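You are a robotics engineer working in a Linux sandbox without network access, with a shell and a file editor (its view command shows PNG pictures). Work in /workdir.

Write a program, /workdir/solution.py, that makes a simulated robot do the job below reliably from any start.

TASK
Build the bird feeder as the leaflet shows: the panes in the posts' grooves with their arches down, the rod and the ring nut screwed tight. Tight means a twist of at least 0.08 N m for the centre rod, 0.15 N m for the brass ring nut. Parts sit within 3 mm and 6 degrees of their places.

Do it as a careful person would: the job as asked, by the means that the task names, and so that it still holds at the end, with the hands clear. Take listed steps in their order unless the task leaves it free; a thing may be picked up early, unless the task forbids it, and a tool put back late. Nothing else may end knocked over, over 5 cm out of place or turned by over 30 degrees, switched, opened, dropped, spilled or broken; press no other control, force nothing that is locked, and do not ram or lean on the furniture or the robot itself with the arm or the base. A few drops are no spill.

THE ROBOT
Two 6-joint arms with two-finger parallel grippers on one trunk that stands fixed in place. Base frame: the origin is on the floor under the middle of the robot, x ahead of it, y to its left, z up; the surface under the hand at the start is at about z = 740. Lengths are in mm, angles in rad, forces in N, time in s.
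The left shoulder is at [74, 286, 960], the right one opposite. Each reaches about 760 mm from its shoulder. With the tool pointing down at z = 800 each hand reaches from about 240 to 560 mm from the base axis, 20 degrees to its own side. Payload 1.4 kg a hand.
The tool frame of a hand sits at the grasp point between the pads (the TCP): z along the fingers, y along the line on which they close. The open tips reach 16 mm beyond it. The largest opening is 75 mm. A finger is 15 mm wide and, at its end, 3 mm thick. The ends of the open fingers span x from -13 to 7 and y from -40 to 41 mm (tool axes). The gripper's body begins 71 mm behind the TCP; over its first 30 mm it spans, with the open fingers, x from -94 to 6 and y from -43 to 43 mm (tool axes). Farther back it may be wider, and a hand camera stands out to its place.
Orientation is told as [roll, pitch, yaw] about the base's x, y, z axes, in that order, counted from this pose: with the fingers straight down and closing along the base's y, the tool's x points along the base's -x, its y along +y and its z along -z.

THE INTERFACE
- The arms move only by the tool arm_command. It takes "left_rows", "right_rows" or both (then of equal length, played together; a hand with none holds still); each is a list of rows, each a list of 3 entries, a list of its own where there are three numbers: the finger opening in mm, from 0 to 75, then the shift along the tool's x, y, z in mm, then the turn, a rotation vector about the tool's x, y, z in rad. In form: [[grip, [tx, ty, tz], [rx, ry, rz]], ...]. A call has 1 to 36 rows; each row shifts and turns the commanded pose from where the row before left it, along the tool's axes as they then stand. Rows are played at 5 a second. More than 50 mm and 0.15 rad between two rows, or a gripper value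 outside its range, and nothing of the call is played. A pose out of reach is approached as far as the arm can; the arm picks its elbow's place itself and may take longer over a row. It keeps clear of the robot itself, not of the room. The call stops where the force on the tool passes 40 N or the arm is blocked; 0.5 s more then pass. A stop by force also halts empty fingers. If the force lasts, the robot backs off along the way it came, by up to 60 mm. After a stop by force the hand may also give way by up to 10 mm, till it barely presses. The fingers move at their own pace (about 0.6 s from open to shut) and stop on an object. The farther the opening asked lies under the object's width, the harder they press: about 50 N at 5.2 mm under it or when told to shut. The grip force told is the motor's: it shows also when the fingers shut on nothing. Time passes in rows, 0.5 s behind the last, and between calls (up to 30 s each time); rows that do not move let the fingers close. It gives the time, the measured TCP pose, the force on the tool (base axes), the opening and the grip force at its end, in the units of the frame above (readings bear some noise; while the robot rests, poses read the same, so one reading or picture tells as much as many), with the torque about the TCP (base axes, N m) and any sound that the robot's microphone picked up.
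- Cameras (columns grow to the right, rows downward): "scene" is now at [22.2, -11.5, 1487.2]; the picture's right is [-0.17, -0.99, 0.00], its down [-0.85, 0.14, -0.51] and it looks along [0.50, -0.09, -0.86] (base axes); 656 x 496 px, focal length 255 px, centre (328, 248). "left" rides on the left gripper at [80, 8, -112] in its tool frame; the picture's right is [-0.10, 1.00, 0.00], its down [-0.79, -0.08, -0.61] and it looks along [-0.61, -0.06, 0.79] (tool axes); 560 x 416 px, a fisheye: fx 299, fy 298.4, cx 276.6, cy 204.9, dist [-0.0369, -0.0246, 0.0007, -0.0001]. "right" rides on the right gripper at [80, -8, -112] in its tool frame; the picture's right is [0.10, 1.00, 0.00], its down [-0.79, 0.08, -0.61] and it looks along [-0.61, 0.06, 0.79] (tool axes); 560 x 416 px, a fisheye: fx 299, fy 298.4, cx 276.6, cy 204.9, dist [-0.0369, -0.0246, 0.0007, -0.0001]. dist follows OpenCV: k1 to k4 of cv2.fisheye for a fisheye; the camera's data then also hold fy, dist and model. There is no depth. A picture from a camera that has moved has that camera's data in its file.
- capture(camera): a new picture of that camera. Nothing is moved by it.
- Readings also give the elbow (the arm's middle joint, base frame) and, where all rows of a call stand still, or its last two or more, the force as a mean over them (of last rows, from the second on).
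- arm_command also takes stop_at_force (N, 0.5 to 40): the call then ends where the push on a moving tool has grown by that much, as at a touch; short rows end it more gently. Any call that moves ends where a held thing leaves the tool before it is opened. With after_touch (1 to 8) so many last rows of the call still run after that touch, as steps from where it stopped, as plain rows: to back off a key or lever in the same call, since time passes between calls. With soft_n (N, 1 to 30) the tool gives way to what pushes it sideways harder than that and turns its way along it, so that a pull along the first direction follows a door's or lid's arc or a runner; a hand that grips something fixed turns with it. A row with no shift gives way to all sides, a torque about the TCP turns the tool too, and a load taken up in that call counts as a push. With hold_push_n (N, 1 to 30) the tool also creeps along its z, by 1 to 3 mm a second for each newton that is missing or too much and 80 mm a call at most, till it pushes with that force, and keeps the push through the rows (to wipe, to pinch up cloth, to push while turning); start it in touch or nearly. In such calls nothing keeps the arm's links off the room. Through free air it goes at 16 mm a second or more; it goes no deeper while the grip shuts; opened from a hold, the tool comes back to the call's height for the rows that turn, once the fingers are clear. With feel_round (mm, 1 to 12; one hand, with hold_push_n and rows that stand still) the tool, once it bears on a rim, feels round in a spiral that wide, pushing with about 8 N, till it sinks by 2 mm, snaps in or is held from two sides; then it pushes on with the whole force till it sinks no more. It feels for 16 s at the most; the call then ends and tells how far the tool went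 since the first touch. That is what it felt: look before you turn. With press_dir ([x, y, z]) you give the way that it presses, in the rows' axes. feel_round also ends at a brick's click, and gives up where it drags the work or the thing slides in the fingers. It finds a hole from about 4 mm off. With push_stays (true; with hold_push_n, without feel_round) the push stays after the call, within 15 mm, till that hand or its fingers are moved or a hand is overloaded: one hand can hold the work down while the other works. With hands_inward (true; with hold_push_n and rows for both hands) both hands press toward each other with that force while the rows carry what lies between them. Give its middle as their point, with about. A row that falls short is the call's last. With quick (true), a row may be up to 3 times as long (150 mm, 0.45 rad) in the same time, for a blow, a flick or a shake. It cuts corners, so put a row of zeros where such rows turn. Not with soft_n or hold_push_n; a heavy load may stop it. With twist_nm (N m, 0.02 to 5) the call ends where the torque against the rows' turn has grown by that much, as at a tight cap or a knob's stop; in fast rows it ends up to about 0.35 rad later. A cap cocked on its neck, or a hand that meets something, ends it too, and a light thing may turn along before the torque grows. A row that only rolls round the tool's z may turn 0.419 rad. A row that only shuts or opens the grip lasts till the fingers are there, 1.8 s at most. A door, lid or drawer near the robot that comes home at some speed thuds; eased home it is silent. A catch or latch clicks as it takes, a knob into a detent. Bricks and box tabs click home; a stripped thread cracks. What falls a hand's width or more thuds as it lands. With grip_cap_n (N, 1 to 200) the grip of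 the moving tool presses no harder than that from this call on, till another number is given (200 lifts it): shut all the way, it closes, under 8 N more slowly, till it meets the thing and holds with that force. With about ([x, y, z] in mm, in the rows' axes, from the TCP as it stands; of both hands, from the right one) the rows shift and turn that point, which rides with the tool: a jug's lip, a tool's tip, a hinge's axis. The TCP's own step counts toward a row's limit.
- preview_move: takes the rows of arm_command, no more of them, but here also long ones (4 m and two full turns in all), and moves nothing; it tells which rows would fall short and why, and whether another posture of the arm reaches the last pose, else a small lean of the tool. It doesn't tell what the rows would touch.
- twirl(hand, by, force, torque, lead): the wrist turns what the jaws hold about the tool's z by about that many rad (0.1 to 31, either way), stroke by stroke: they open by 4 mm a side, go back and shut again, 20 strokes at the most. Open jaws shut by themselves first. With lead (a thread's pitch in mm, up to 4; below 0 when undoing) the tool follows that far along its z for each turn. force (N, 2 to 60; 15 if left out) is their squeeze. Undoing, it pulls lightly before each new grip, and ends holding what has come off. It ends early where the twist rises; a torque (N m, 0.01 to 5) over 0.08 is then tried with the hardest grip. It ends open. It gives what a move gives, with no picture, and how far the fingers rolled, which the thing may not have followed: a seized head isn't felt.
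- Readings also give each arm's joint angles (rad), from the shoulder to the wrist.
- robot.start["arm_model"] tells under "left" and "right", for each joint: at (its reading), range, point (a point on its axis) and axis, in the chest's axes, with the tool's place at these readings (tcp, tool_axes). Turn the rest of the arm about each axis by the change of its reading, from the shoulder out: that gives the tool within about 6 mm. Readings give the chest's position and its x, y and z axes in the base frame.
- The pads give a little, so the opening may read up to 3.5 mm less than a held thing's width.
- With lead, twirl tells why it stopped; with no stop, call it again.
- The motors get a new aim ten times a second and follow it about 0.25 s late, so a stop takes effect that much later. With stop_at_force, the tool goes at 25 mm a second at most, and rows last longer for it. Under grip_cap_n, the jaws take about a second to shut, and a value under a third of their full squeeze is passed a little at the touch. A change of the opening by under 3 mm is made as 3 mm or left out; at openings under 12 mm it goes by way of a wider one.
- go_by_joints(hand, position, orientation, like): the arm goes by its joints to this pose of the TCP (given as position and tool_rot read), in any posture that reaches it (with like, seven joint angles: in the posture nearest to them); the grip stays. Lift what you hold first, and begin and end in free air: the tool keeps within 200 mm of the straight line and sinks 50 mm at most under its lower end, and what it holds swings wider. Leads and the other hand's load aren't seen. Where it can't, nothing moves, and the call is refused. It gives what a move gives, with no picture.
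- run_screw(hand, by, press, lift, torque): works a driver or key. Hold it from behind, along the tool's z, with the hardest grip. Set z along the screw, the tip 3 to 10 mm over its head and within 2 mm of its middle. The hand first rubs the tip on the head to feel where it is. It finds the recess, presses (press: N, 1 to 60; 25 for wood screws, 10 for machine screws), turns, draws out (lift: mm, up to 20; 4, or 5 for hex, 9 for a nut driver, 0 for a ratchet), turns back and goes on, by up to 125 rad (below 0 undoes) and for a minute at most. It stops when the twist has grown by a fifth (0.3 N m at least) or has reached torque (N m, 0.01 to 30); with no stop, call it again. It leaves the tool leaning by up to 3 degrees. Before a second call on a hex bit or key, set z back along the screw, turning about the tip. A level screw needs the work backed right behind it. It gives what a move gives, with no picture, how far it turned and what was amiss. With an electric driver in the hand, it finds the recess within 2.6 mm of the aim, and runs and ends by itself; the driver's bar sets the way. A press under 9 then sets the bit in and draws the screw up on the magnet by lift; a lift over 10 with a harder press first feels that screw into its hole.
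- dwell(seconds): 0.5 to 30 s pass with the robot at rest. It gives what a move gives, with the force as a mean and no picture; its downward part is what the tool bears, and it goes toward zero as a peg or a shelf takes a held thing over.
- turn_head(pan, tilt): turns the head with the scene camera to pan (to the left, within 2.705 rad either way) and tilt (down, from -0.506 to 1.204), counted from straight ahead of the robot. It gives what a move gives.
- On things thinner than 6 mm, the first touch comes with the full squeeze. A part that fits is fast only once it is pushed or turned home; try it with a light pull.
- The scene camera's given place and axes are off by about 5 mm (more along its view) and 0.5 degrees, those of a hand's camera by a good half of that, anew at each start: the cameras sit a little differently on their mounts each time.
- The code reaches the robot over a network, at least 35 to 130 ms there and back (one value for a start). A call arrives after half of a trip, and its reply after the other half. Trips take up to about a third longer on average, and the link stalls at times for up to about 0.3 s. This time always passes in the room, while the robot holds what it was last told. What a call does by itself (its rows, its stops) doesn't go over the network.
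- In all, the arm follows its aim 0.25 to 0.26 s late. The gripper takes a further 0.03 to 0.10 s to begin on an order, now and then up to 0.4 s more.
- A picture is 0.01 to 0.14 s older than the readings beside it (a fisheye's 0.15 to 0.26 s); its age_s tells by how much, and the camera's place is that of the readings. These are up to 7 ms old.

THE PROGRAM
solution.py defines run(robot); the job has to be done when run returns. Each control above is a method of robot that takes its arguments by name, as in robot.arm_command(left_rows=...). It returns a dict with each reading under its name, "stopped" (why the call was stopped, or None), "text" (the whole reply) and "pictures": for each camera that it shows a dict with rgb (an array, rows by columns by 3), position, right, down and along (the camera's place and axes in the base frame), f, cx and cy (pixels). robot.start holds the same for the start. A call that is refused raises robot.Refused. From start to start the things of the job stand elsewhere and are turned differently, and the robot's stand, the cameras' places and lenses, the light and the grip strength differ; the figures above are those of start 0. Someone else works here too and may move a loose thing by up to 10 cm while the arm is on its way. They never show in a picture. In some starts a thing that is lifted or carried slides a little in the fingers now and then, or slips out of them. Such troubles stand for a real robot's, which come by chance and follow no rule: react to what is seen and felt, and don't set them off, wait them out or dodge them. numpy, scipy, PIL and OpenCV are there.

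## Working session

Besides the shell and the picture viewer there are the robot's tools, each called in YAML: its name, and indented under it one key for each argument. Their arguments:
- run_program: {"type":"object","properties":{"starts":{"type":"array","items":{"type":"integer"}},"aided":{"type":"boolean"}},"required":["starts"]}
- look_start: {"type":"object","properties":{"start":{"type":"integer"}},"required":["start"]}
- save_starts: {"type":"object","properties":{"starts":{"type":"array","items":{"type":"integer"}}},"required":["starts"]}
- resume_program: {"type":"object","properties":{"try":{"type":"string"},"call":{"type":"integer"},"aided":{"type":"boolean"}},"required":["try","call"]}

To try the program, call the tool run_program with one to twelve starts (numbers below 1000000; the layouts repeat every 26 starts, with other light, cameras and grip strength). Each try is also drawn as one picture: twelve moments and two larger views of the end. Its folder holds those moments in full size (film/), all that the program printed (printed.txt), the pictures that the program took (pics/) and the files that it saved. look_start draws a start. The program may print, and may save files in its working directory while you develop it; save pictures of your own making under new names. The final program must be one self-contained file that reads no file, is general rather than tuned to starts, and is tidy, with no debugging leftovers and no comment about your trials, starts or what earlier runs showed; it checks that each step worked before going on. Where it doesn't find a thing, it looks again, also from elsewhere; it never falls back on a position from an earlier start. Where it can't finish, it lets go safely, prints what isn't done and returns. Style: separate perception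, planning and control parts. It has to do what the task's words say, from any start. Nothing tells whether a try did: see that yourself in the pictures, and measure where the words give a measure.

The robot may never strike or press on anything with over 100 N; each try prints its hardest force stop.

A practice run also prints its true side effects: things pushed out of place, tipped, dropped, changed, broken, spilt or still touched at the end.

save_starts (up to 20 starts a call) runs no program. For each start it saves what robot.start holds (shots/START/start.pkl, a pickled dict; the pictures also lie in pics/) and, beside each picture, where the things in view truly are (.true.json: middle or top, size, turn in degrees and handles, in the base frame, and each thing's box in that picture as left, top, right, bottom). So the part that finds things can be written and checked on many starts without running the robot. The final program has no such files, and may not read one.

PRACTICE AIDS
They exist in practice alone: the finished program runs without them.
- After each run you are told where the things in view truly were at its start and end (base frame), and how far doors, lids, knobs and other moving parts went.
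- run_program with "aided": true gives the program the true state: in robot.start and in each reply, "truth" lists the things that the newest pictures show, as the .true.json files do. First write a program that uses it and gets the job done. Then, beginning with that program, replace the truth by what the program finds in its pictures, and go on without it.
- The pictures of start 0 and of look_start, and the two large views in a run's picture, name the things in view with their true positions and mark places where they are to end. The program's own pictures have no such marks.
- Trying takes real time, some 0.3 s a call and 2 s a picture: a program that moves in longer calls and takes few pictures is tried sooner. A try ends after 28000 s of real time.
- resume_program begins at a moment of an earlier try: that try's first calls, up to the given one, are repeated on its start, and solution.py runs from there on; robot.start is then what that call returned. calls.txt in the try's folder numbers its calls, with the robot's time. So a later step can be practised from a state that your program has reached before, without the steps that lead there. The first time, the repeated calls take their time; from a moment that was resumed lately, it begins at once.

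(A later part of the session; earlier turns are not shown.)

```bash
cd /workdir; cat src/a_geom.py src/b_shape.py src/c_robot.py src/c_things.py
```

```text
"""Builds the bird feeder with two arms, guided by the hand cameras.

The file has five parts: geometry, the shapes of the things, perception, planning, and control with the job's steps.
Lengths are in mm, angles in rad; a pose is a 4 x 4 matrix.
"""
import collections
import contextlib
import functools
import itertools
import math
import re

import cv2
import numpy as np
from scipy.sparse.csgraph import dijkstra
from scipy.spatial import ConvexHull
from scipy.spatial.transform import Rotation

cv2.setNumThreads(1)

# ======================================================================================================================
# Geometry
# ======================================================================================================================

X, Y, Z = np.eye(3)
PI = math.pi
TABLE = 740.0
TOOL_DOWN = np.diag([-1.0, 1.0, -1.0])


def vec(*values):
    return np.array(values, float)


def norm(v):
    return float(np.linalg.norm(v))


def unit(v):
    v = np.asarray(v, float)
    return v / (np.linalg.norm(v, axis=-1, keepdims=True) + 1e-12)


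def cross(a, b):
    a, b = np.asarray(a), np.asarray(b)
    return np.stack([a[..., 1] * b[..., 2] - a[..., 2] * b[..., 1], a[..., 2] * b[..., 0] - a[..., 0] * b[..., 2],
                     a[..., 0] * b[..., 1] - a[..., 1] * b[..., 0]], -1)


def wrap(angle, period=2 * PI):
    return (angle + period / 2) % period - period / 2


def rot(v):
    """The rotation matrix of a rotation vector."""
    return cv2.Rodrigues(np.asarray(v, float))[0]


def rotvec(r):
    """The rotation vector of a rotation matrix."""
    w = vec(r[2, 1] - r[1, 2], r[0, 2] - r[2, 0], r[1, 0] - r[0, 1]) / 2
    s, c = norm(w), (r[0, 0] + r[1, 1] + r[2, 2] - 1) / 2
    if c < -0.99:
        return cv2.Rodrigues(np.ascontiguousarray(r[:3, :3]))[0].ravel()
    return w * math.atan2(s, c) / s if s > 1e-9 else w


def pose(p=(0, 0, 0), r=None):
    t = np.eye(4)
    t[:3, 3] = p
    if r is not None:
        t[:3, :3] = r
    return t


def shift(x, y, z):
    return pose((x, y, z))


def turn(v):
    return pose(r=rot(v))


def flat(x, y, z, yaw):
    return pose((x, y, z), rot(Z * yaw))


def spun(t, pivot, yaw):
    """A pose turned round the upright through a point."""
    return pose(pivot, rot(Z * yaw)) @ pose(-np.asarray(pivot)) @ t


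def yaw_of(t):
    return math.atan2(t[1, 0], t[0, 0])


def inv(t):
    return pose(-t[:3, :3].T @ t[:3, 3], t[:3, :3].T)


def inv_all(ts):
    back = np.zeros_like(ts)
    back[..., :3, :3] = np.swapaxes(ts[..., :3, :3], -1, -2)
    back[..., :3, 3:] = -back[..., :3, :3] @ ts[..., :3, 3:]
    back[..., 3, 3] = 1
    return back


def carry(t, points):
    return np.asarray(points, float) @ t[:3, :3].T + t[:3, 3]


def step(v):
    """The pose of a shift v[:3] and a rotation vector v[3:]."""
    return pose(v[:3], rot(v[3:]))


def offset(a, b):
    """The step that leads from pose a to pose b, in a's axes."""
    d = inv(a) @ b
    return np.r_[d[:3, 3], rotvec(d)]


def adjoint(t):
    """Takes a small step at pose t, given in its axes, to the same motion as a step of the frame that t is given in."""
    a = np.zeros((6, 6))
    a[:3, :3] = a[3:, 3:] = t[:3, :3]
    a[:3, 3:] = cross(t[:3, 3], t[:3, :3].T).T
    return a


def between(a, b, share):
    """The pose so far along the straight way from pose a to pose b."""
    return a @ step(offset(a, b) * share)


def angle_between(a, b):
    return math.atan2(norm(cross(a, b)), float(np.dot(a, b)))


def rotation_onto(a, b):
    """The least rotation that takes direction a to direction b."""
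    return rot(unit(cross(a, b)) * angle_between(a, b))


# ======================================================================================================================
# Shapes
# ======================================================================================================================

LIT, BRINK, SKIN, ANY = range(4)


class Shape:
    """A thing's convex solids (for hiding and for collisions) and the edges by which it is found in pictures.

    A LIT edge borders a face that is brighter than what lies beyond it; so does a BRINK, which shows only while the
    next face is turned away. A SKIN edge is an outline with the thing's colour inside, an ANY edge one of any contrast.
    """

    def __init__(self, colour, grain=8.0):
        self.colour, self.grain = colour, grain
        self.solids, self.rounds, self._edges = [], [], []

    def solid(self, corners):
        corners = np.asarray(corners, float)
        planes = np.unique(ConvexHull(corners).equations.round(5), axis=0)
        self.solids.append((planes, corners, self.grain))

    def line(self, a, b, face, other, kind, pitch=4.0):
        """An edge from a to b between a face and another, both given by their normals."""
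        a, b = np.asarray(a, float), np.asarray(b, float)
        n = max(2, round(norm(b - a) / pitch))
        margin = min(0.3, 1.5 / norm(b - a))
        for s in np.linspace(margin, 1 - margin, n):
            self._edges.append(np.r_[a + s * (b - a), unit(b - a), unit(face), unit(other), kind])

    def square(self, x, y, z, half_x, half_y, hole=False, pitch=4.0):
        """The LIT border of a level face, or of a hole in it."""
        for d, e, half, length in ((X, Y, half_x, half_y), (Y, X, half_y, half_x)):
            for s in (-1, 1):
                middle = vec(x, y, z) + s * half * d
                self.line(middle - length * e, middle + length * e, Z, -s * d if hole else s * d, LIT, pitch)

    def mortise(self, x, y, z, half, chamfer):
        """A square hole with a chamfer in a level face."""
        for (d, e), s in itertools.product(((X, Y), (Y, X)), (-1, 1)):
            low, high = vec(x, y, z - chamfer) + s * half * d, vec(x, y, z) + s * (half + chamfer) * d
            self.line(low - half * e, low + half * e, Z - s * d, -s * d, LIT, 2.4)
            self.line(high - half * e, high + half * e, Z, Z - s * d, BRINK, 2.4)

    def bore(self, t, radius, chamfer=0.0):
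        """A round hole in the face that looks along the z of pose t."""
        if chamfer:
            self.circle(t @ shift(0, 0, -chamfer), radius, (-1, 1), (-1, 0), LIT)
            self.circle(t, radius + chamfer, (0, 1), (-1, 1), BRINK)
        else:
            self.circle(t, radius, (0, 1), (-1, 0), LIT)

    def circle(self, t, radius, face, other, kind):
        """A circle round the z of pose t between two faces, their normals given outward and along z."""
        for a in np.linspace(0, 2 * PI, int(np.clip(radius * 2.2 + 0.37, 12, 48)), endpoint=False):
            axes = np.array([t[:3, :3] @ vec(math.cos(a), math.sin(a), 0), t[:3, 2]])
            self._edges.append(np.r_[t[:3, 3] + radius * axes[0], cross(axes[1], axes[0]), unit(face @ axes),
                                     unit(other @ axes), kind])

    def box(self, low, high, kind=None, pitch=4.0):
        self.solid(list(itertools.product(*zip(low, high))))
        if kind is not None:
            self.edges_of_box(low, high, kind, pitch)

    def edges_of_box(self, low, high, kind, pitch):
        ends = np.sort(np.array([low, high], float), 0)
        for i, j, k in ((0, 1, 2), (1, 2, 0), (2, 0, 1)):
            for sj, sk in itertools.product((0, 1), (0, 1)):
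                a, b = ends.copy()
                a[j] = b[j] = ends[sj, j]
                a[k] = b[k] = ends[sk, k]
                self.line(a, b, np.eye(3)[j] * (2 * sj - 1), np.eye(3)[k] * (2 * sk - 1), kind, pitch)

    def cone(self, t, z0, r0, z1, r1, kind=SKIN, ends=(True, True)):
        """A cylinder or a frustum round the z of pose t."""
        a = np.linspace(0, 2 * PI, 12, endpoint=False)
        self.solid(carry(t, np.vstack([np.c_[r * np.cos(a), r * np.sin(a), np.full(12, z)]
                                       for z, r in ((z0, r0), (z1, r1))])))
        if kind is None:
            return
        self.rounds.append((t, z0, r0, z1, r1, kind))
        for shown, z, r, face in zip(ends, (z0, z1), (r0, r1), (-1, 1)):
            if shown:
                self.circle(t @ shift(0, 0, z), r, (0, face), (1, (r0 - r1) / (z1 - z0)), kind)

    def done(self):
        self.edges = np.array(self._edges).reshape(-1, 13)
        corners = np.vstack([solid[1] for solid in self.solids])
        self.low, self.high = corners.min(0), corners.max(0)
        self.middle = (self.low + self.high) / 2
        self.radius = float(np.linalg.norm(corners - self.middle, axis=1).max())
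        most = max(len(solid[0]) for solid in self.solids)
        self.planes = np.array([np.vstack([p] + [p[:1]] * (most - len(p))) for p, _, _ in self.solids])
        self.corners = corners
        return self

    def beads(self):
        """Small balls (x, y, z, radius) spread over the surface; they stand for the shape when it is moved."""
        beads = []
        for _, corners, grain in self.solids:
            points = [corners]
            for a, b, c in corners[ConvexHull(corners).simplices]:
                n = math.ceil(2 * max(norm(b - a), norm(c - a), norm(c - b)) / grain)
                u, v = np.triu_indices(n + 1)
                points.append(a + np.outer(u / n, b - a) + np.outer(1 - v / n, c - a))
            points = np.vstack(points)
            points = points[np.unique(np.floor(points / grain), axis=0, return_index=True)[1]]
            beads.append(np.c_[points, np.full(len(points), 0.35 * grain)])
        return np.vstack(beads)

    def outline(self, eye):
        """The edges that face an eye: their points, the directions along, outward and off the surface, and kinds."""
        e = self.edges
        sight = unit(eye - e[:, :3])
        face, other = (e[:, 6:9] * sight).sum(1), (e[:, 9:12] * sight).sum(1)
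        lit = e[:, 12:] <= BRINK
        shown = np.choose(np.minimum(e[:, 12], 2).astype(int), [face > 0.2, (face > 0.2) & (other < 0), face * other < 0])
        outward = unit(np.where(lit, e[:, 9:12] - e[:, 6:9] * (e[:, 6:9] * e[:, 9:12]).sum(1, keepdims=True),
                                e[:, 6:9] + e[:, 9:12]))
        rows = [np.c_[e[:, :6], outward, np.where(lit, 2 * e[:, 6:9], 0.3 * outward), e[:, 12]][shown]]
        for t, z0, r0, z1, r1, kind in self.rounds:
            x, y, z = carry(inv(t), eye)
            cosine = (r0 + (r1 - r0) * (z - z0) / (z1 - z0)) / (math.hypot(x, y) + 1e-9)
            if abs(cosine) > 0.97:
                continue
            length = math.hypot(z1 - z0, r1 - r0)
            margin = min(0.3, 1.5 / length)
            s = np.linspace(margin, 1 - margin, max(2, round(length / 3)))[:, None]
            for side in (-1, 1):
                a = math.atan2(y, x) + side * math.acos(cosine)
                out = vec(math.cos(a), math.sin(a), 0)
                p0, p1 = carry(t, [out * r0 + Z * z0, out * r1 + Z * z1])
                out = unit(t[:3, :3] @ (out + Z * (r0 - r1) / (z1 - z0)))
                rest = np.r_[unit(p1 - p0), out, 0.3 * out, kind]
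                rows.append(np.c_[p0 + s * (p1 - p0), np.tile(rest, (len(s), 1))])
        rows = np.vstack(rows)
        return rows[:, :3], rows[:, 3:6], rows[:, 6:9], rows[:, 9:12], rows[:, 12].astype(int)

    def hides(self, eye, points, swell=0.0):
        """Which points the solids hide from an eye (all in the shape's frame)."""
        normals, offsets = self.planes[..., :3], self.planes[..., 3]
        start = (normals @ eye + offsets - swell)[..., None]
        slope = normals @ (points - eye).T
        with np.errstate(divide="ignore", invalid="ignore"):
            s = -start / slope
        enter = np.where(slope < 0, s, -np.inf).max(1)
        leave = np.where(slope >= 0, s, np.inf).min(1)
        return ((enter < leave) & (enter < 1) & (leave > 0)).any(0)

    def distance(self, points):
        """A lower bound of each point's distance from the solids (in the shape's frame)."""
        return (self.planes[..., :3] @ points.T + self.planes[..., 3:]).max(1).min(0)


FINGERTIP = ((-4.5, 0, 16), (7, 0, 16))


def finger_shape(side):
    """A finger, with its pad in the plane y = 0."""
    s = Shape("dark")
    sections = [(16, -4.5, 2.5), (-14.5, -29, 6.7), (-51.6, -58, 22.2), (-62, -90, 22.5)]
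    for grain, pair in zip((4, 8, 12), zip(sections, sections[1:])):
        s.grain = grain
        s.solid([(x, side * y, z) for z, back, thick in pair for x in (back, 7) for y in (0, thick)])
    outer = [(7, side * 1.6, 14), (7, side * 6.7, -14.5), (7, side * 22.2, -51.6)]
    inner = [(-4.5, 0, 16), (-26.4, side * 0.4, -10), (-40, side * 0.7, -30)]
    for a, b in zip(outer, outer[1:]):
        s.line(a, b, X, side * Y + 0.2 * Z, SKIN, 3)
    for a, b in zip(inner, inner[1:]):
        s.line(a, b, -side * Y, Z - X, SKIN, 3)
    return s.done()


def gripper_shape():
    s = Shape("dark", 11)
    s.box((-94, -43, -98), (7, 43, -62))
    s.grain = 18
    s.cone(shift(-44, 0, 0), -200, 30, -98, 30, None)
    return s.done()


def camera_shape(side):
    """A hand camera's case and bracket, in the tool's frame."""
    s = Shape("dark", 10)
    case = pose((82, side * 8, -114.5), rot(Y * -0.66))
    s.solid(carry(case, list(itertools.product((-12, 12), (-12, 12), (-22, 0)))))
    s.solid([(x, y + dy, z + dz) for x, y, z in ((-16, 0, -124), (85, side * 8, -124))
             for dy in (-6, 6) for dz in (-6, 6)])
    return s.done()


def limb_shape(*rods):
    """A link of an arm, made of round rods, each given by its two ends and its radius."""
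    s = Shape("dark", 26)
    for a, b, radius in rods:
        s.cone(pose(a, rotation_onto(Z, vec(*b) - a)), 0, radius, norm(vec(*b) - a), radius, None)
    return s.done()


def plate_shape():
    """The plate that the arms stand on, with their feet."""
    s = Shape("dark")
    s.box((-200, -440, 787), (172, 440, 860))
    for side in (-1, 1):
        s.cone(shift(60, side * 300, 0), 857, 50, 900, 50, None)
    return s.done()


# Each part's origin is the middle of the face that it sits on when it is built in; z is up.
FLOOR, RIM, RECESS, BASE_STUD = 25.0, 39.0, 10.0, 10.0
POST_LENGTH, TENON, POST_AT = 100.0, 10.0, 45.0
ROD_LENGTH, ROD_STUD = 161.0, 25.0
FRAME_HEIGHT, ROOF_HEIGHT, ROOF_PLUG, WASHER_HEIGHT, PIN = 12.0, 53.5, 8.0, 9.5, 11.0
EAVE = FLOOR + POST_LENGTH + FRAME_HEIGHT
RIDGE, SHOULDER, TIP = EAVE + ROOF_HEIGHT, FLOOR + ROD_LENGTH, FLOOR + ROD_LENGTH + ROD_STUD
UPRIGHT, LYING = 0.0, PI / 2
SIDES = (-1, 1)
CORNERS = tuple(itertools.product(SIDES, SIDES))


def base_shape():
    s = Shape("wood", 14)
    s.box((-120, -90, 0), (120, 90, FLOOR))
    s.cone(pose(), FLOOR, 3, FLOOR + BASE_STUD, 3, None)
    for k in SIDES:
        s.box((-120, k * 76, FLOOR), (120, k * 90, RIM))
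        s.box((k * 106, -90, FLOOR), (k * 120, 90, RIM))
        s.bore(shift(k * 82, 0, FLOOR), 18.8, 1.0)
    for k, m in CORNERS:
        s.bore(shift(k * 113, m * 35, RIM), 3.5, 1.0)
        s.bore(shift(k * 35, m * 83, RIM), 3.5, 1.0)
        s.mortise(k * POST_AT, m * POST_AT, FLOOR, 4.7, 1.0)
    s.square(0, 0, RIM, 120, 90, pitch=7.7)
    s.square(0, 0, RIM, 106, 76, True, pitch=7.7)
    return s.done()


def holder_shape(long, wide, high, holes=(), bore=0.0, chamfer=0.0):
    """A wooden holder that is screwed to the table."""
    s = Shape("wood")
    s.box((-long, -wide, 0), (long, wide, high))
    s.square(0, 0, high, long, wide, pitch=5.1)
    for x, y in holes:
        s.bore(shift(x, y, high), bore, chamfer)
    return s.done()


def rod_shape(radius=6.85, length=ROD_LENGTH):
    s = Shape("steel", 5)
    s.cone(pose(), 0, radius, length, radius, ANY, (False, True))
    s.cone(pose(), length, 2.8, length + ROD_STUD, 2.8, ANY, (False, True))
    return s.done()


def cone_shape():
    s = Shape("yellow")
    s.cone(pose(), 0, 31.3, 24, 13, ends=(True, False))
    s.cone(pose(), 24, 13, 37.7, 13, ends=(False, True))
    s.bore(shift(0, 0, 37.7), 7.6)
    return s.done()


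def cup_shape(radius=17.4, high=33.6, inner=15.3):
    s = Shape("blue")
    s.cone(pose(), 0, radius, high, radius)
    s.bore(shift(0, 0, high), inner)
    return s.done()


def post_shape(half=7.85):
    """A post; its grooves face along +x and +y."""
    s = Shape("red", 5)
    s.box((-half, -half, 0), (half, half, POST_LENGTH), SKIN, 3.1)
    s.box((-3.9, -3.9, 0.7 - TENON), (3.9, 3.9, 0), SKIN, 2.3)
    s.box((-3.9, -3.9, POST_LENGTH), (3.9, 3.9, POST_LENGTH + TENON - 0.7), SKIN, 2.3)
    for (d, e), k in itertools.product(((X, Y), (Y, X)), SIDES):
        foot = half * d + 2.2 * k * e
        s.line(foot + 2 * Z, foot + (POST_LENGTH - 14) * Z, d, -k * e, LIT, 5.3)
    return s.done()


def pane_shape():
    s = Shape("glass", 6)
    s.box((-40, -1.5, 0), (40, 1.5, 98), SKIN, 3.1)
    return s.done()


def frame_shape():
    s = Shape("wood")
    for k in SIDES:
        s.box((-58, k * 30, 0), (58, k * 58, FRAME_HEIGHT))
        s.box((k * 30, -58, 0), (k * 58, 58, FRAME_HEIGHT))
    s.edges_of_box((-58, -58, 0), (58, 58, FRAME_HEIGHT), SKIN, 8.3)
    s.square(0, 0, FRAME_HEIGHT, 58, 58, pitch=6.1)
    s.square(0, 0, FRAME_HEIGHT, 30, 30, True, 5.1)
    for k, m in CORNERS:
        s.mortise(k * POST_AT, m * POST_AT, FRAME_HEIGHT, 4.7, 0.9)
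    return s.done()


def perch_shape(half=49.0, radius=6.0, high=20.0, leg=5.15):
    s = Shape("green", 5)
    s.cone(pose(Z * high, rot(Y * PI / 2)), -half, radius, half, radius)
    for k in SIDES:
        s.cone(shift(k * 35, 0, 0), 0, leg, high - radius, leg, ends=(True, False))
        s.cone(shift(k * 35, 0, 0), -PIN, 3, 0, 3, None)
    return s.done()


def roof_shape():
    s = Shape("green", 12)
    rings = [[(k * r, m * r, z) for k, m in ((1, 1), (-1, 1), (-1, -1), (1, -1))]
             for r, z in ((80, 0), (80, 3.5), (12, 38.7))]
    s.solid(np.vstack(rings))
    s.box((-29, -29, -ROOF_PLUG), (29, 29, 0))
    slopes = [rot(Z * i * PI / 2) @ vec(35.2, 0, 68) for i in range(5)]
    for i in range(4):
        s.line(rings[0][i - 1], rings[0][i], -Z, slopes[i] * (1, 1, 0), SKIN, 5.1)
        s.line(rings[1][i - 1], rings[1][i], slopes[i], slopes[i] * (1, 1, 0), SKIN, 5.1)
        s.line(rings[1][i], rings[2][i], slopes[i], slopes[i + 1], SKIN, 5.1)
    s.grain = 5
    s.cone(pose(), 38.7, 13.75, ROOF_HEIGHT, 13.75, ANY, (False, True))
    s.bore(shift(0, 0, ROOF_HEIGHT), 7.8)
    return s.done()


def washer_shape(radius=16.8, high=WASHER_HEIGHT):
    s = Shape("copper", 5)
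    s.cone(pose(), 0, radius, high, radius)
    s.bore(shift(0, 0, high), 3.5)
    return s.done()


def nut_shape(radius=12.4, high=17.6, middle=31.0, ring=11.0, wire=2.2):
    """The ring nut; its ring lies in the plane y = 0."""
    s = Shape("brass", 5)
    s.cone(pose(), 0, radius, high, radius)
    s.bore(turn(X * PI), 3.2)
    centres = [vec(ring * math.sin(a), 0, middle + ring * math.cos(a)) for a in np.arange(13) * PI / 6]
    for a, b in zip(centres, centres[1:]):
        s.cone(pose(a, rotation_onto(Z, b - a)), 0, wire, norm(b - a), wire, ends=(False, False))
    return s.done()


def joined_shape(shape, poses):
    """The solids of several like things as one shape."""
    s = Shape(shape.colour)
    for t, (_, corners, _) in itertools.product(poses, shape.solids):
        s.solid(carry(t, corners))
    return s.done()


def zone_shape(low, high):
    s = Shape("dark")
    s.box(low, high)
    return s.done()


def spins(count):
    return np.array([turn(Z * a) for a in np.linspace(0, 2 * PI, count, endpoint=False)])


def from_above(height):
    return pose(Z * height, TOOL_DOWN) @ shift(2, 0, 0)


class Kind:
    """What is known of a sort of thing beforehand: its shape, how it may lie, and how it may be gripped.

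    folds tells in how many steps round its z it looks the same (0: in any). A rest is a pose in which it stays on the
    table, and the turn after which that looks the same; the first is the usual one.
    """

    def __init__(self, name, shape, folds, squeeze=200.0, rests=(UPRIGHT,)):
        self.name, self.shape, self.folds, self.squeeze = name, shape, folds, squeeze
        self.spins = self.seat_spins = spins(folds or 24)
        self.rests = [(self.resting(turn(X * tip)), 2 * PI if tip else folds and 2 * PI / folds) for tip in rests]
        self.grasps, self.widths, self.costs = np.zeros((0, 4, 4)), np.zeros(0), np.zeros(0)
        self.thread = None

    def fits(self, catches, play, span=0.0, mate=None, entry=0.0, fall=0.0):
        """How it goes in: straight down from the height entry, onto things of the kind mate, till the height fall.

        It may catch at the heights in catches, unless its points at span from its axis are within play (x, y).
        """
        self.catches, self.play, self.span, self.mate = catches, vec(*play), span, mate
        self.entry, self.fall = max(entry, *catches), fall

    def screws(self, lead_in, grasp, width, twist):
        """Its thread takes hold once it has gone on by lead_in; it is turned with that grasp to that twist."""
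        self.thread, self.seat_spins = (grasp, width, twist), spins(24)
        self.fall = self.entry - lead_in

    def resting(self, t):
        return shift(0, 0, -carry(t, self.shape.corners)[:, 2].min()) @ t

    def pinch(self, point, closing, way, width, depth, tilts, cost=0.0):
        """Adds grasps: the pads close on a point that lies so deep beyond the TCP.

        The way in is tilted round the closing line, and the fingertips never reach farther than without a tilt.
        """
        way = np.asarray(way, float)
        for tilt in tilts:
            along = rot(np.multiply(closing, tilt)) @ way
            tool = pose(point, np.c_[cross(closing, along), closing, along]) @ shift(3 - 0.4 * depth, 0, -depth)
            excess = ((carry(tool, FINGERTIP) - point) @ way).max() - (FINGERTIP[0][2] - depth)
            self.grasps = np.concatenate([self.grasps, [pose(-max(excess, 0) * way) @ tool]])
            self.widths, self.costs = np.r_[self.widths, width], np.r_[self.costs, cost + 0.3 * min(abs(tilt), 1)]


def fan(most, pitch=0.2):
    return np.arange(-most, most + 1e-6, pitch)


BASE = Kind("base", base_shape(), 2)
for along, sign in itertools.product((-55, 0, 55), SIDES):
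    BASE.pinch((along, 83, 34), sign * Y, -Z, 14, 10, fan(0.9, 0.3), abs(along) / 150)
    BASE.pinch((113, 0.6 * along, 34), sign * X, -Z, 14, 10, fan(0.9, 0.3), 0.2 + abs(along) / 150)

ROD = Kind("rod", rod_shape(), 0, rests=[LYING])
ROD.fits([BASE_STUD], (0.6, 0.6))
ROD.screws(5.0, from_above(148), 14, 0.08)
for height, extra in ((146, 0), (115, 0.1), (80, 0.2), (40, 0.6)):
    ROD.pinch((0, 0, height), X, -Z, 14, 2 if height > 100 else 12, fan(1.6), extra)
ROD.costs += 1.5 * np.arccos(-ROD.grasps[:, 2, 2])

CONE = Kind("cone", cone_shape(), 0, rests=[UPRIGHT, 2.03])
CONE.fits([ROD_LENGTH], (1.0, 1.0), mate=ROD, entry=ROD_LENGTH + ROD_STUD, fall=15.0)
CONE.pinch((0, 0, 31), X, -Z, 26, 10, fan(1.5, 0.15))

CUP = Kind("cup", cup_shape(), 0, squeeze=20.0, rests=[UPRIGHT, LYING])
CUP.fits([RECESS], (0.8, 0.8))
CUP.pinch((0, 0, 25), X, -Z, 36, 8, fan(1.6))

POST = Kind("post", post_shape(), 1, rests=[LYING])
POST.fits([TENON], (0.8, 0.8), 6)
for closing, (height, extra) in itertools.product((X, Y, -X, -Y), ((84, 0), (50, 0.3))):
    POST.pinch((0, 0, height), closing, -Z, 16, 2 if height > 60 else 9, fan(1.6), extra)

PANE = Kind("pane", pane_shape(), 2, rests=[LYING])
PANE.fits([POST_LENGTH], (0.9, 0.5), 39, POST, POST_LENGTH + TENON, 1.0)
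for across in range(-24, 25, 4):
    PANE.pinch((across, 0, 89), Y, -Z, 3, 11, fan(1.05, 0.15), abs(across) / 100)
for across, height in itertools.product((-28, 28), (25, 55)):
    PANE.pinch((across, 0, height), Y, -np.sign(across) * X, 3, 6, fan(0.6, 0.3), 0.4)

FRAME = Kind("frame", frame_shape(), 4)
FRAME.fits([TENON], (0.9, 0.9), 45, POST, TIP - FLOOR - POST_LENGTH)
for along, sign in itertools.product((-15, 0, 15), SIDES):
    FRAME.pinch((44, along, 7.5), sign * X, -Z, 28, 12, fan(0.9, 0.15), abs(along) / 150)

PERCH = Kind("perch", perch_shape(), 2, rests=[LYING - 0.04])
PERCH.fits([PIN], (0.6, 0.7), 35)
for along, angle in itertools.product((-17, 0, 17), np.radians((-45, -30, -18, 0, 18, 30, 45))):
    PERCH.pinch((along, 0, 20), rot(X * angle) @ Y, rot(X * angle) @ -Z, 12, 10, fan(0.8), abs(along) / 100)
for side, roll in itertools.product(SIDES, (-0.15, 0, 0.15)):
    for along in (-45, -17, 0, 17, 45):
        PERCH.pinch((along, 0, 20), rot(X * roll) @ Z * side, rot(X * roll) @ -Y * side, 12, 13.5 + 8 * abs(roll),
                    fan(0.96, 0.16), abs(along) / 100 + 2 * abs(roll))
    for along, (height, width) in itertools.product((-35, 35), ((4, 10.3), (-7, 6))):
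        for closing in (X, -X):
            PERCH.pinch((along, 0, height), rot(Z * roll) @ closing, rot(Z * roll) @ -Y * side, width, 13.5 + 8 * abs(roll),
                        fan(0.96, 0.16), 0.6 + 2 * abs(roll) + (height < 0))

ROOF = Kind("roof", roof_shape(), 4)
ROOF.fits([SHOULDER + ROOF_PLUG - EAVE, ROOF_PLUG], (1.0, 1.0), 30, ROD, TIP + ROOF_PLUG - EAVE)
for angle in np.radians((0, 22.5, 45, 67.5)):
    ROOF.pinch((0, 0, 47), rot(Z * angle) @ X, -Z, 28, 11, fan(0.8))

WASHER = Kind("washer", washer_shape(), 0)
WASHER.fits([TIP - RIDGE], (0.5, 0.5), mate=ROD)
WASHER.pinch((0, 0, 6.5), X, -Z, 34, 12.5, fan(0.8, 0.1))

NUT = Kind("nut", nut_shape(), 2, rests=[LYING, UPRIGHT])
NUT.fits([TIP - RIDGE - WASHER_HEIGHT], (0.5, 0.5), mate=ROD)
NUT.screws(5.0, from_above(20), 25, 0.15)
NUT.pinch((0, 0, 9), X, -Z, 25, 10, fan(2.4))
NUT.pinch((0, 0, 9), Y, -Z, 25, 10, fan(2.4))
NUT.pinch((0, 0, 33), Y, -Z, 4.4, 4, fan(1.6))

PERCH_BLOCK = Kind("perch block", holder_shape(85, 55, 17, itertools.product(43 * (np.arange(4) - 1.5), (-35, 35)),
                                               3.9, 0.6), 2)
POST_RACK = Kind("post rack", holder_shape(85.5, 17, 16), 2)
PANE_RACK = Kind("pane rack", holder_shape(75, 48, 28), 2)
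ROD_BLOCK = Kind("rod block", holder_shape(22, 22, 43, [(0, 0)], 8.6), 4)

# What each holder holds, how deep, and where.
STOCK = {POST_RACK: (POST, TENON, [flat(46 * i - 69, 0, 16, PI / 2) for i in range(4)]),
         PANE_RACK: (PANE, 24.0, [flat(40 * i - 60, 0, 4, PI / 2) for i in range(4)]),
         ROD_BLOCK: (ROD, 39.0, [shift(0, 0, 4)])}
PERCH_SLOTS = [flat(43 * (i - 1.5), 0, 17, PI / 2) for i in range(4)]

# The parts' places on the base, in the leaflet's order.
QUARTERS = [turn(Z * i * PI / 2) for i in range(4)]
SEATS = {ROD: [shift(0, 0, FLOOR)],
         CONE: [shift(0, 0, FLOOR)],
         CUP: [shift(k * 82, 0, FLOOR - RECESS) for k in SIDES],
         POST: [quarter @ shift(-POST_AT, -POST_AT, FLOOR) for quarter in QUARTERS],
         PANE: [quarter @ shift(0, POST_AT, FLOOR) for quarter in QUARTERS],
         FRAME: [shift(0, 0, FLOOR + POST_LENGTH)],
         PERCH: [quarter @ shift(0, 113 if i % 2 else 83, RIM) for i, quarter in enumerate(QUARTERS)],
         ROOF: [shift(0, 0, EAVE)],
         WASHER: [shift(0, 0, RIDGE)],
         NUT: [shift(0, 0, RIDGE + WASHER_HEIGHT)]}
```

```bash
cd /workdir; cat src/d_vision.py src/e_arm.py
```

```text
# ======================================================================================================================
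# Perception: pictures, edges and the fitting of poses
# ======================================================================================================================

class Node:
    """A pose that hangs on a parent's; with a shape it is a thing that can be seen and hit."""

    def __init__(self, t, parent=None, shape=None, name=""):
        self.t, self.parent, self.shape, self.name = t, parent, shape, name

    def world(self):
        return self.t if self.parent is None else self.parent.world() @ self.t

    def hangs_on(self, other):
        return self is other or (self.parent is not None and self.parent.hangs_on(other))


def relative(node, reference):
    """A node's pose in the frame of another, or of the room."""
    return node.world() if reference is None else inv(reference.world()) @ node.world()


def camera_pose(picture):
    u, _, vt = np.linalg.svd(np.stack([picture["right"], picture["down"], picture["along"]], 1))
    return pose(picture["position"], u @ vt)


class View:
    """One picture and the camera's node (x right, y down, z along)."""

    def __init__(self, picture, node):
        self.node = node
        self.rgb = picture["rgb"].astype(np.float32)
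        self.focal = vec(picture["f"], picture.get("fy", picture["f"]))
        self.centre = vec(picture["cx"], picture["cy"])
        self.dist = np.array(picture["dist"], float) if picture.get("model") == "fisheye" else None
        self.size = np.array(self.rgb.shape[1::-1])

    def _stretch(self, angle):
        a2, k = angle * angle, self.dist
        return 1 + a2 * (k[0] + a2 * (k[1] + a2 * (k[2] + a2 * k[3])))

    def pixels(self, c):
        """Where points, given in the camera's axes, show."""
        if self.dist is None:
            return c[..., :2] / np.maximum(c[..., 2:], 1e-3) * self.focal + self.centre
        r = np.hypot(c[..., :1], c[..., 1:2]) + 1e-9
        angle = np.minimum(np.arctan2(r, c[..., 2:]), 1.4)
        return c[..., :2] * (angle * self._stretch(angle) / r) * self.focal + self.centre

    def project(self, points):
        return self.pixels(carry(inv(self.node.world()), points))

    def rays(self, pixels):
        xy = (np.asarray(pixels, float) - self.centre) / self.focal
        depth = np.ones_like(xy[..., :1])
        if self.dist is not None:
            r = np.linalg.norm(xy, axis=-1, keepdims=True) + 1e-9
            angle = r
            for _ in range(10):
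                angle = r / self._stretch(angle)
            xy, depth = xy * np.sin(angle) / r, np.cos(angle)
        return unit(np.concatenate([xy, depth], -1)) @ self.node.world()[:3, :3].T

    def eye(self):
        return self.node.world()[:3, 3]

    def on_level(self, pixels, z):
        rays, eye = self.rays(pixels), self.eye()
        return eye + rays * (z - eye[2]) / np.minimum(rays[..., 2:], -1e-3)

    def inside(self, pixels, margin=4):
        within = ((pixels > margin) & (pixels < self.size - 1 - margin)).all(-1)
        if self.dist is not None:
            within &= np.linalg.norm((pixels - self.centre) / self.focal, axis=-1) < 0.9
        return within

    def sample(self, pixels):
        return cv2.remap(self.rgb, pixels.astype(np.float32), None, cv2.INTER_LINEAR, borderMode=cv2.BORDER_REPLICATE)


def likeness(rgb, colour):
    """A value that is higher on a thing of this colour than on what may lie behind it."""
    r, g, b = np.moveaxis(np.log(rgb + 12.0), -1, 0)
    if colour in ("wood", "copper"):
        return r - b
    if colour == "red":
        return 2 * (r - g)
    if colour == "green":
        return 2 * g - r - b - np.abs(r - b) * 0.5
    if colour == "glass":
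        return 2 * (g - r) - 2 * np.maximum(b - g, 0)
    if colour in ("yellow", "brass"):
        return (r + g) / 2 - b
    if colour == "blue":
        return b - r
    return -(r + g + b) / 3


class Trace:
    """The visible edge points of one thing in one view, and the edges that the picture has near them."""

    def __init__(self, view, thing, others):
        self.view, self.thing = view, thing
        t, eye = thing.world(), view.eye()
        points, along, outward, off, kind = thing.shape.outline(carry(inv(t), eye))
        world = carry(t, points)
        pixels = view.project(world)
        tangent = view.project(world + along @ t[:3, :3].T) - pixels
        out = view.project(world + outward @ t[:3, :3].T) - pixels
        normal = unit(tangent[:, ::-1] * (1, -1))
        normal *= np.where((normal * out).sum(1) < 0, -1, 1)[:, None]
        scale = view.focal[0] / np.linalg.norm(world - eye, axis=1)
        keep = view.inside(pixels) & (np.linalg.norm(tangent, axis=1) > 0.25 * scale)
        lifted = world + unit(eye - world) * 1.2 + off @ t[:3, :3].T
        for other in others:
            back = inv(other.world())
            if keep.any() and in_front(other.shape, carry(back, eye), carry(back, lifted[keep])):
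                swell = 0.0 if other is thing else 1.0
                keep[keep] = ~other.shape.hides(carry(back, eye), carry(back, lifted[keep]), swell)
        self.points, self.kind, self.normal, self.pixels = points[keep], kind[keep], normal[keep], pixels[keep]
        self.found, self.strength = self.pixels.copy(), np.zeros(len(self.points))

    def responses(self, reach):
        """How much each place on each point's normal, in half pixels, looks like that point's edge."""
        s = np.arange(-2 * reach - 6, 2 * reach + 7) / 2
        rgb = self.view.sample(self.pixels[:, None] + s[None, :, None] * self.normal[:, None])
        change = rgb[:, 4:-8] - rgb[:, 8:-4]
        contrast = np.sqrt((change ** 2).mean(2))
        like = likeness(rgb, self.thing.shape.colour)
        agrees = np.clip((like[:, 2:-10] - like[:, 10:-2]) / 0.2, 0, 1)
        lit = change[..., 0] if self.thing.shape.colour == "wood" else change.mean(2)
        kind = self.kind[:, None]
        slope = np.where(kind <= BRINK, np.maximum(lit, 0), contrast)
        return s[6:-6], slope, slope / (slope + 15) * np.where(kind == SKIN, agrees, 1)

    def search(self, reach):
        if not len(self.points):
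            return
        s, slope, score = self.responses(reach)
        peak = (slope[:, 1:-1] >= slope[:, :-2]) & (slope[:, 1:-1] > slope[:, 2:]) & (slope[:, 1:-1] > 5)
        score = score[:, 1:-1] * peak
        best = (score * np.exp(-0.7 * (s[1:-1] / reach) ** 2)).argmax(1)
        rows = np.arange(len(best))
        a, b, c = (slope[rows, best + k] for k in range(3))
        at = s[best + 1] + np.clip(0.25 * (a - c) / np.minimum(a - 2 * b + c, -1e-6), -0.25, 0.25)
        self.found = self.pixels + at[:, None] * self.normal
        self.strength = np.where(score[rows, best] > 0.2, score[rows, best], 0)

    def misfit(self):
        now = self.view.project(carry(self.thing.world(), self.points))
        return ((self.found - now) * self.normal).sum(1)

    def share(self, tolerance=1.0):
        """The share of the visible edge points that have an edge at their place; a few points count for less."""
        return float(((np.abs(self.misfit()) < tolerance) & (self.strength > 0)).sum()) / (len(self.points) + 6)

    def gradient(self):
        """The world points and how their misfit falls as they move."""
        world = carry(self.thing.world(), self.points)
        moved = self.view.project(world[:, None] + np.vstack([np.zeros(3), 0.1 * np.eye(3)]))
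        return world, ((moved[:, 1:] - moved[:, :1]) * self.normal[:, None]).sum(2) / 0.1


def in_front(shape, eye, points):
    """Whether a shape's bounding ball meets any line of sight."""
    sight = points - eye
    s = np.clip(sight @ (shape.middle - eye) / (sight ** 2).sum(1), 0, 1)
    return bool((np.linalg.norm(eye + s[:, None] * sight - shape.middle, axis=1) < shape.radius + 2).any())


class Belief:
    """What is known of a thing's pose beforehand: its present value, and the covariance in its own axes."""

    def __init__(self, thing, covariance):
        self.mean, self.covariance, self.weight = thing.t.copy(), covariance, np.linalg.inv(covariance)


def adjust(trace, belief, tolerance, rounds):
    """Moves a thing till its edge points lie on the edges found."""
    thing = trace.thing
    for _ in range(rounds if len(trace.points) else 0):
        misfit, (world, gradient), t = trace.misfit(), trace.gradient(), thing.world()
        weight = trace.strength * np.maximum(1 - (misfit / tolerance) ** 2, 0) ** 2 / max(0.3 * tolerance, 0.5) ** 2
        jacobian = np.c_[gradient @ t[:3, :3], cross(world - t[:3, 3], gradient) @ t[:3, :3]]
        belief.covariance = np.linalg.inv(jacobian.T @ (jacobian * weight[:, None]) + belief.weight)
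        pull = jacobian.T @ (weight * misfit) - belief.weight @ offset(belief.mean, thing.t)
        thing.t = thing.t @ step(belief.covariance @ pull)


def fit(view, thing, belief, others, reaches):
    """Fits a thing to a view, searching ever nearer; gives the last trace."""
    for reach in reaches:
        trace = Trace(view, thing, others)
        trace.search(reach)
        adjust(trace, belief, 1.2 * reach, 2)
        adjust(trace, belief, max(0.6 * reach, 1.3), 2)
    return trace


def slide_into_place(view, thing, belief, others, reach, turns):
    """A first, coarse fit: the thing is moved by the slide and turn in the picture that lay it best on edges."""
    trace = Trace(view, thing, others)
    if len(trace.points) < 8:
        return
    swing = (trace.pixels - trace.pixels.mean(0))[:, ::-1] * (-1, 1)
    lever = (swing * trace.normal).sum(1)
    wide = int(1.42 * reach + np.abs(lever).max() * max(turns) + 2)
    score = cv2.blur(cv2.dilate(trace.responses(wide)[2].astype(np.float32), np.ones((1, 3), np.uint8)), (5, 1))
    slides = np.array(list(itertools.product(np.arange(-reach, reach + 0.1, max(1.0, reach / 14)), repeat=2)))
    rows = np.arange(0, len(lever), len(lever) // 300 + 1)
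    totals = [score[rows, np.rint(2 * (slides @ trace.normal[rows].T + angle * lever[rows] + wide)).astype(int)].mean(1)
              for angle in turns] * (1 - 0.1 * (slides ** 2).sum(1) / reach ** 2)
    i, j = np.unravel_index(totals.argmax(), totals.shape)
    trace.found, trace.strength[:] = trace.pixels + slides[j] + turns[i] * swing, 100.0
    adjust(trace, belief, 4.0 * reach + 20, 3)


# ======================================================================================================================
# Perception: the arms, and the joint estimate of their errors and of the things' places
# ======================================================================================================================

class Arm:
    """An arm as a chain of nodes. Its readings follow the nominal chain, its true pose the calibrated one."""

    OFFSET, RISE, UPPER, FORE, WRIST, TOOL = 20.0, 41.0, 264.0, vec(-60, 0, 245), 74.0, vec(43.9, 0, 166.4)
    STIFFNESS = vec(80, 80, 80, 11, 10, 10)
    MOST_BEND = 2.7

    def __init__(self, name, start):
        model = start["arm_model"][name]
        self.name, self.side = name, 1 if name == "left" else -1
        self.real = [i for i, (low, high) in enumerate(model["range"]) if high > low]
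        self.low, self.high = np.array(model["range"])[self.real].T
        self.high[2] = self.MOST_BEND
        self.foot = np.add(model["point"][0], start["chest position"])
        self.axes = np.array([-self.side * Z, Y, Y, Y, -self.side * X, Y])
        flange = turn(X * self.side * PI / 2) @ pose(self.TOOL)
        self.nominal = [pose(self.foot), shift(self.OFFSET, 0, self.RISE), pose(Z * self.UPPER), pose(self.FORE),
                        pose(Z * self.WRIST), pose(), flange]
        limbs = {1: limb_shape(((0, 0, 0), (0, 0, self.UPPER + 20), 42)),
                 2: limb_shape(((-55, 0, -10), self.FORE, 36)),
                 3: limb_shape(((0, -36, 0), (0, 36, 0), 32), ((-92, 0, self.WRIST), (-30, 0, self.WRIST), 30),
                               ((-30, 0, 0), (-55, 0, 50), 26))}
        self.links, self.joints, parent = [], [], None
        for i in range(6):
            self.links.append(Node(self.nominal[i], parent))
            parent = Node(pose(), self.links[-1], limbs.get(i), "arm")
            self.joints.append(parent)
        self.tool = Node(flange, parent, gripper_shape(), "gripper")
        self.fingers = [Node(pose(), self.tool, finger_shape(side), "finger") for side in (1, -1)]
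        self.case = Node(pose(), self.tool, camera_shape(self.side), "camera")
        self.body = [self.joints[i] for i in limbs] + [self.tool, self.case] + self.fingers
        self.q, self.gap, self.held, self.pinch = np.zeros(6), 0.0, None, 0.0
        self.read(start)
        self.camera = Node(inv(self.reading) @ camera_pose(start["pictures"][name]), self.tool)

    def read(self, reply):
        """Takes in the readings; the joint angles come in coarse steps, and the tool's pose refines them."""
        q = np.array(reply[self.name + "_joint angles"])[self.real]
        t, jacobian = self.forward(q, nominal=True), self.jacobian(q)
        told = Rotation.from_euler("xyz", reply[self.name + "_tool_rot"]).as_matrix() @ TOOL_DOWN
        misfit = np.r_[reply[self.name + "_position"] - t[:3, 3], rotvec(told @ t[:3, :3].T)]
        weighted = jacobian.T * vec(1e-4, 1e-4, 1e-4, 1, 1, 1)
        self.q = q + np.linalg.solve(weighted @ jacobian + np.eye(6), weighted @ misfit)
        self.gap = float(reply[self.name + "_finger_gap"])
        self.reading = self.forward(self.q, nominal=True)
        for joint, axis, angle in zip(self.joints, self.axes, self.q):
            joint.t = turn(axis * angle)
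        for finger, side in zip(self.fingers, (1, -1)):
            finger.t = shift(0, side * self.gap / 2, 0)

    def frames(self, q, nominal=False):
        """The six joints' frames and the tool's, for any array of postures."""
        q = np.asarray(q, float)
        links = self.nominal if nominal else [node.t for node in self.links + [self.tool]]
        frames, t = [], np.eye(4)
        for i, axis in enumerate(self.axes):
            k = np.zeros((4, 4))
            k[:3, :3] = cross(axis, np.eye(3)).T
            angle = q[..., i, None, None]
            t = t @ links[i] @ (np.eye(4) + np.sin(angle) * k + (1 - np.cos(angle)) * (k @ k))
            frames.append(t)
        return frames + [t @ links[6]]

    def forward(self, q, nominal=False):
        return self.frames(q, nominal)[6]

    def jacobian(self, q):
        """How the TCP shifts and the tool turns, in the base's axes, for each joint."""
        frames = self.frames(q)
        axes = np.array([t[:3, :3] @ axis for t, axis in zip(frames, self.axes)])
        return np.vstack([cross(axes, frames[6][:3, 3] - np.array(frames)[:6, :3, 3]).T, axes.T])

    def _solve(self, t):
        """The nominal chain's postures for an array of tool poses; out of reach, the elbow is straight."""
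        wrist = t[..., :3, 3] - t[..., :3, :3] @ self.TOOL - self.foot
        yaw = np.arctan2(wrist[..., 1], wrist[..., 0])
        c, s = np.cos(yaw)[..., None], np.sin(yaw)[..., None]
        ahead, aside, up = c * t[..., 0, :3] + s * t[..., 1, :3], c * t[..., 1, :3] - s * t[..., 0, :3], t[..., 2, :3]
        swing = np.arccos(np.clip(-self.side * aside[..., 2], -1, 1))
        pitch = (np.arctan2(ahead[..., 2], up[..., 2]) + PI / 2) % (2 * PI) - PI / 2
        c, s = np.cos(pitch), np.sin(pitch)
        roll = np.arctan2(-(ahead[..., 0] * s + up[..., 0] * c) * np.cos(swing)
                          - self.side * aside[..., 0] * np.sin(swing), ahead[..., 0] * c - up[..., 0] * s)
        u = np.hypot(wrist[..., 0], wrist[..., 1]) - self.OFFSET - self.WRIST * s
        v = wrist[..., 2] - self.RISE - self.WRIST * c
        fore = norm(self.FORE)
        bend = np.arccos(np.clip((u * u + v * v - self.UPPER ** 2 - fore ** 2) / (2 * self.UPPER * fore), -1, 1))
        shoulder = np.arctan2(u, v) - np.arctan2(fore * np.sin(bend), self.UPPER + fore * np.cos(bend))
        elbow = bend + math.atan2(-self.FORE[0], self.FORE[2])
        return np.stack([-self.side * yaw, shoulder, elbow, pitch - shoulder - elbow, swing, roll], -1)

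    def inverse(self, t, rounds=4):
        """The postures that truly bring the tool to an array of poses, and how far each keeps from the limits."""
        t = np.asarray(t, float)
        aim = t
        for _ in range(rounds):
            q = self._solve(aim)
            error = inv_all(self.forward(q)) @ t
            aim = self.forward(q, nominal=True) @ error
        q = self._solve(aim)
        return q, self.room(q)

    def room(self, q):
        """How far postures keep from the joints' limits and from a straight elbow."""
        straight = math.atan2(-self.FORE[0], self.FORE[2]) + 0.15
        return np.minimum(np.minimum(q - self.low, self.high - q).min(-1), (q[..., 2] - straight) / 2)


class Estimate:
    """The covariance of the errors of all uncertain nodes: links, camera mounts and things."""

    def __init__(self):
        self.slots, self.covariance = {}, np.zeros((0, 0))

    def doubt(self, node, spread, afresh=False, axes=None):
        """Adds uncertainty to a node: a spread along and round its own axes, or those of a pose in its frame."""
        if node not in self.slots:
            self.slots[node] = slice(len(self.covariance), len(self.covariance) + 6)
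            self.covariance = np.pad(self.covariance, (0, 6))
        slot = self.slots[node]
        if afresh:
            self.covariance[slot] = self.covariance[:, slot] = 0
        root = (np.eye(6) if axes is None else adjoint(axes)) * spread
        self.covariance[slot, slot] += root @ root.T

    def fade(self, node, mean, keep, spread):
        """Lets a node's error, which is drawn anew from place to place, relax toward its mean."""
        slot = self.slots[node]
        node.t = between(mean, node.t, keep)
        self.covariance[slot] *= keep
        self.covariance[:, slot] *= keep
        self.doubt(node, np.multiply(spread, math.sqrt(1 - keep ** 2)))

    def _columns(self, node, reference):
        """How the errors move a node, in its own axes, as seen from a reference (None for the room)."""
        back, columns = inv(node.world()), np.zeros((6, len(self.covariance)))
        for sign, link in ((1, node), (-1, reference)):
            while link is not None:
                if link in self.slots:
                    columns[:, self.slots[link]] += sign * adjoint(back @ link.world())
                link = link.parent
        return columns

    def spread(self, node, reference=None):
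        columns = self._columns(node, reference)
        return columns @ self.covariance @ columns.T

    def learn(self, node, reference, before, change, after):
        """Takes in that a node's pose, seen from a reference, went from a covariance to another by some change."""
        goal = relative(node, reference) @ step(change)
        columns = self._columns(node, reference)
        gain = self.covariance @ columns.T @ np.linalg.inv(before)
        errors = gain @ change
        goal = goal @ step(columns @ errors - change)
        for _ in range(2):
            for each, slot in self.slots.items():
                each.t = each.t @ step(errors[slot])
            errors = gain @ offset(relative(node, reference), goal)
        self.covariance -= gain @ (before - after) @ gain.T
        self.covariance = (self.covariance + self.covariance.T) / 2

    def tell(self, node, reference, t, spread):
        """Takes in that a node has pose t in a reference's frame, with a spread along and round its own axes."""
        before = self.spread(node, reference) + 1e-9 * np.eye(6)
        gain = before @ np.linalg.inv(before + np.diag(np.square(spread)))
        self.learn(node, reference, before, gain @ offset(relative(node, reference), t), before - gain @ before)

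    def rehang(self, node, parent):
        """Hangs a node on another parent, where it is now."""
        slot, columns = self.slots[node], self._columns(node, parent)
        rows = columns @ self.covariance
        self.covariance[slot], self.covariance[:, slot] = rows, rows.T
        self.covariance[slot, slot] = rows @ columns.T
        node.t, node.parent = relative(node, parent), parent
```

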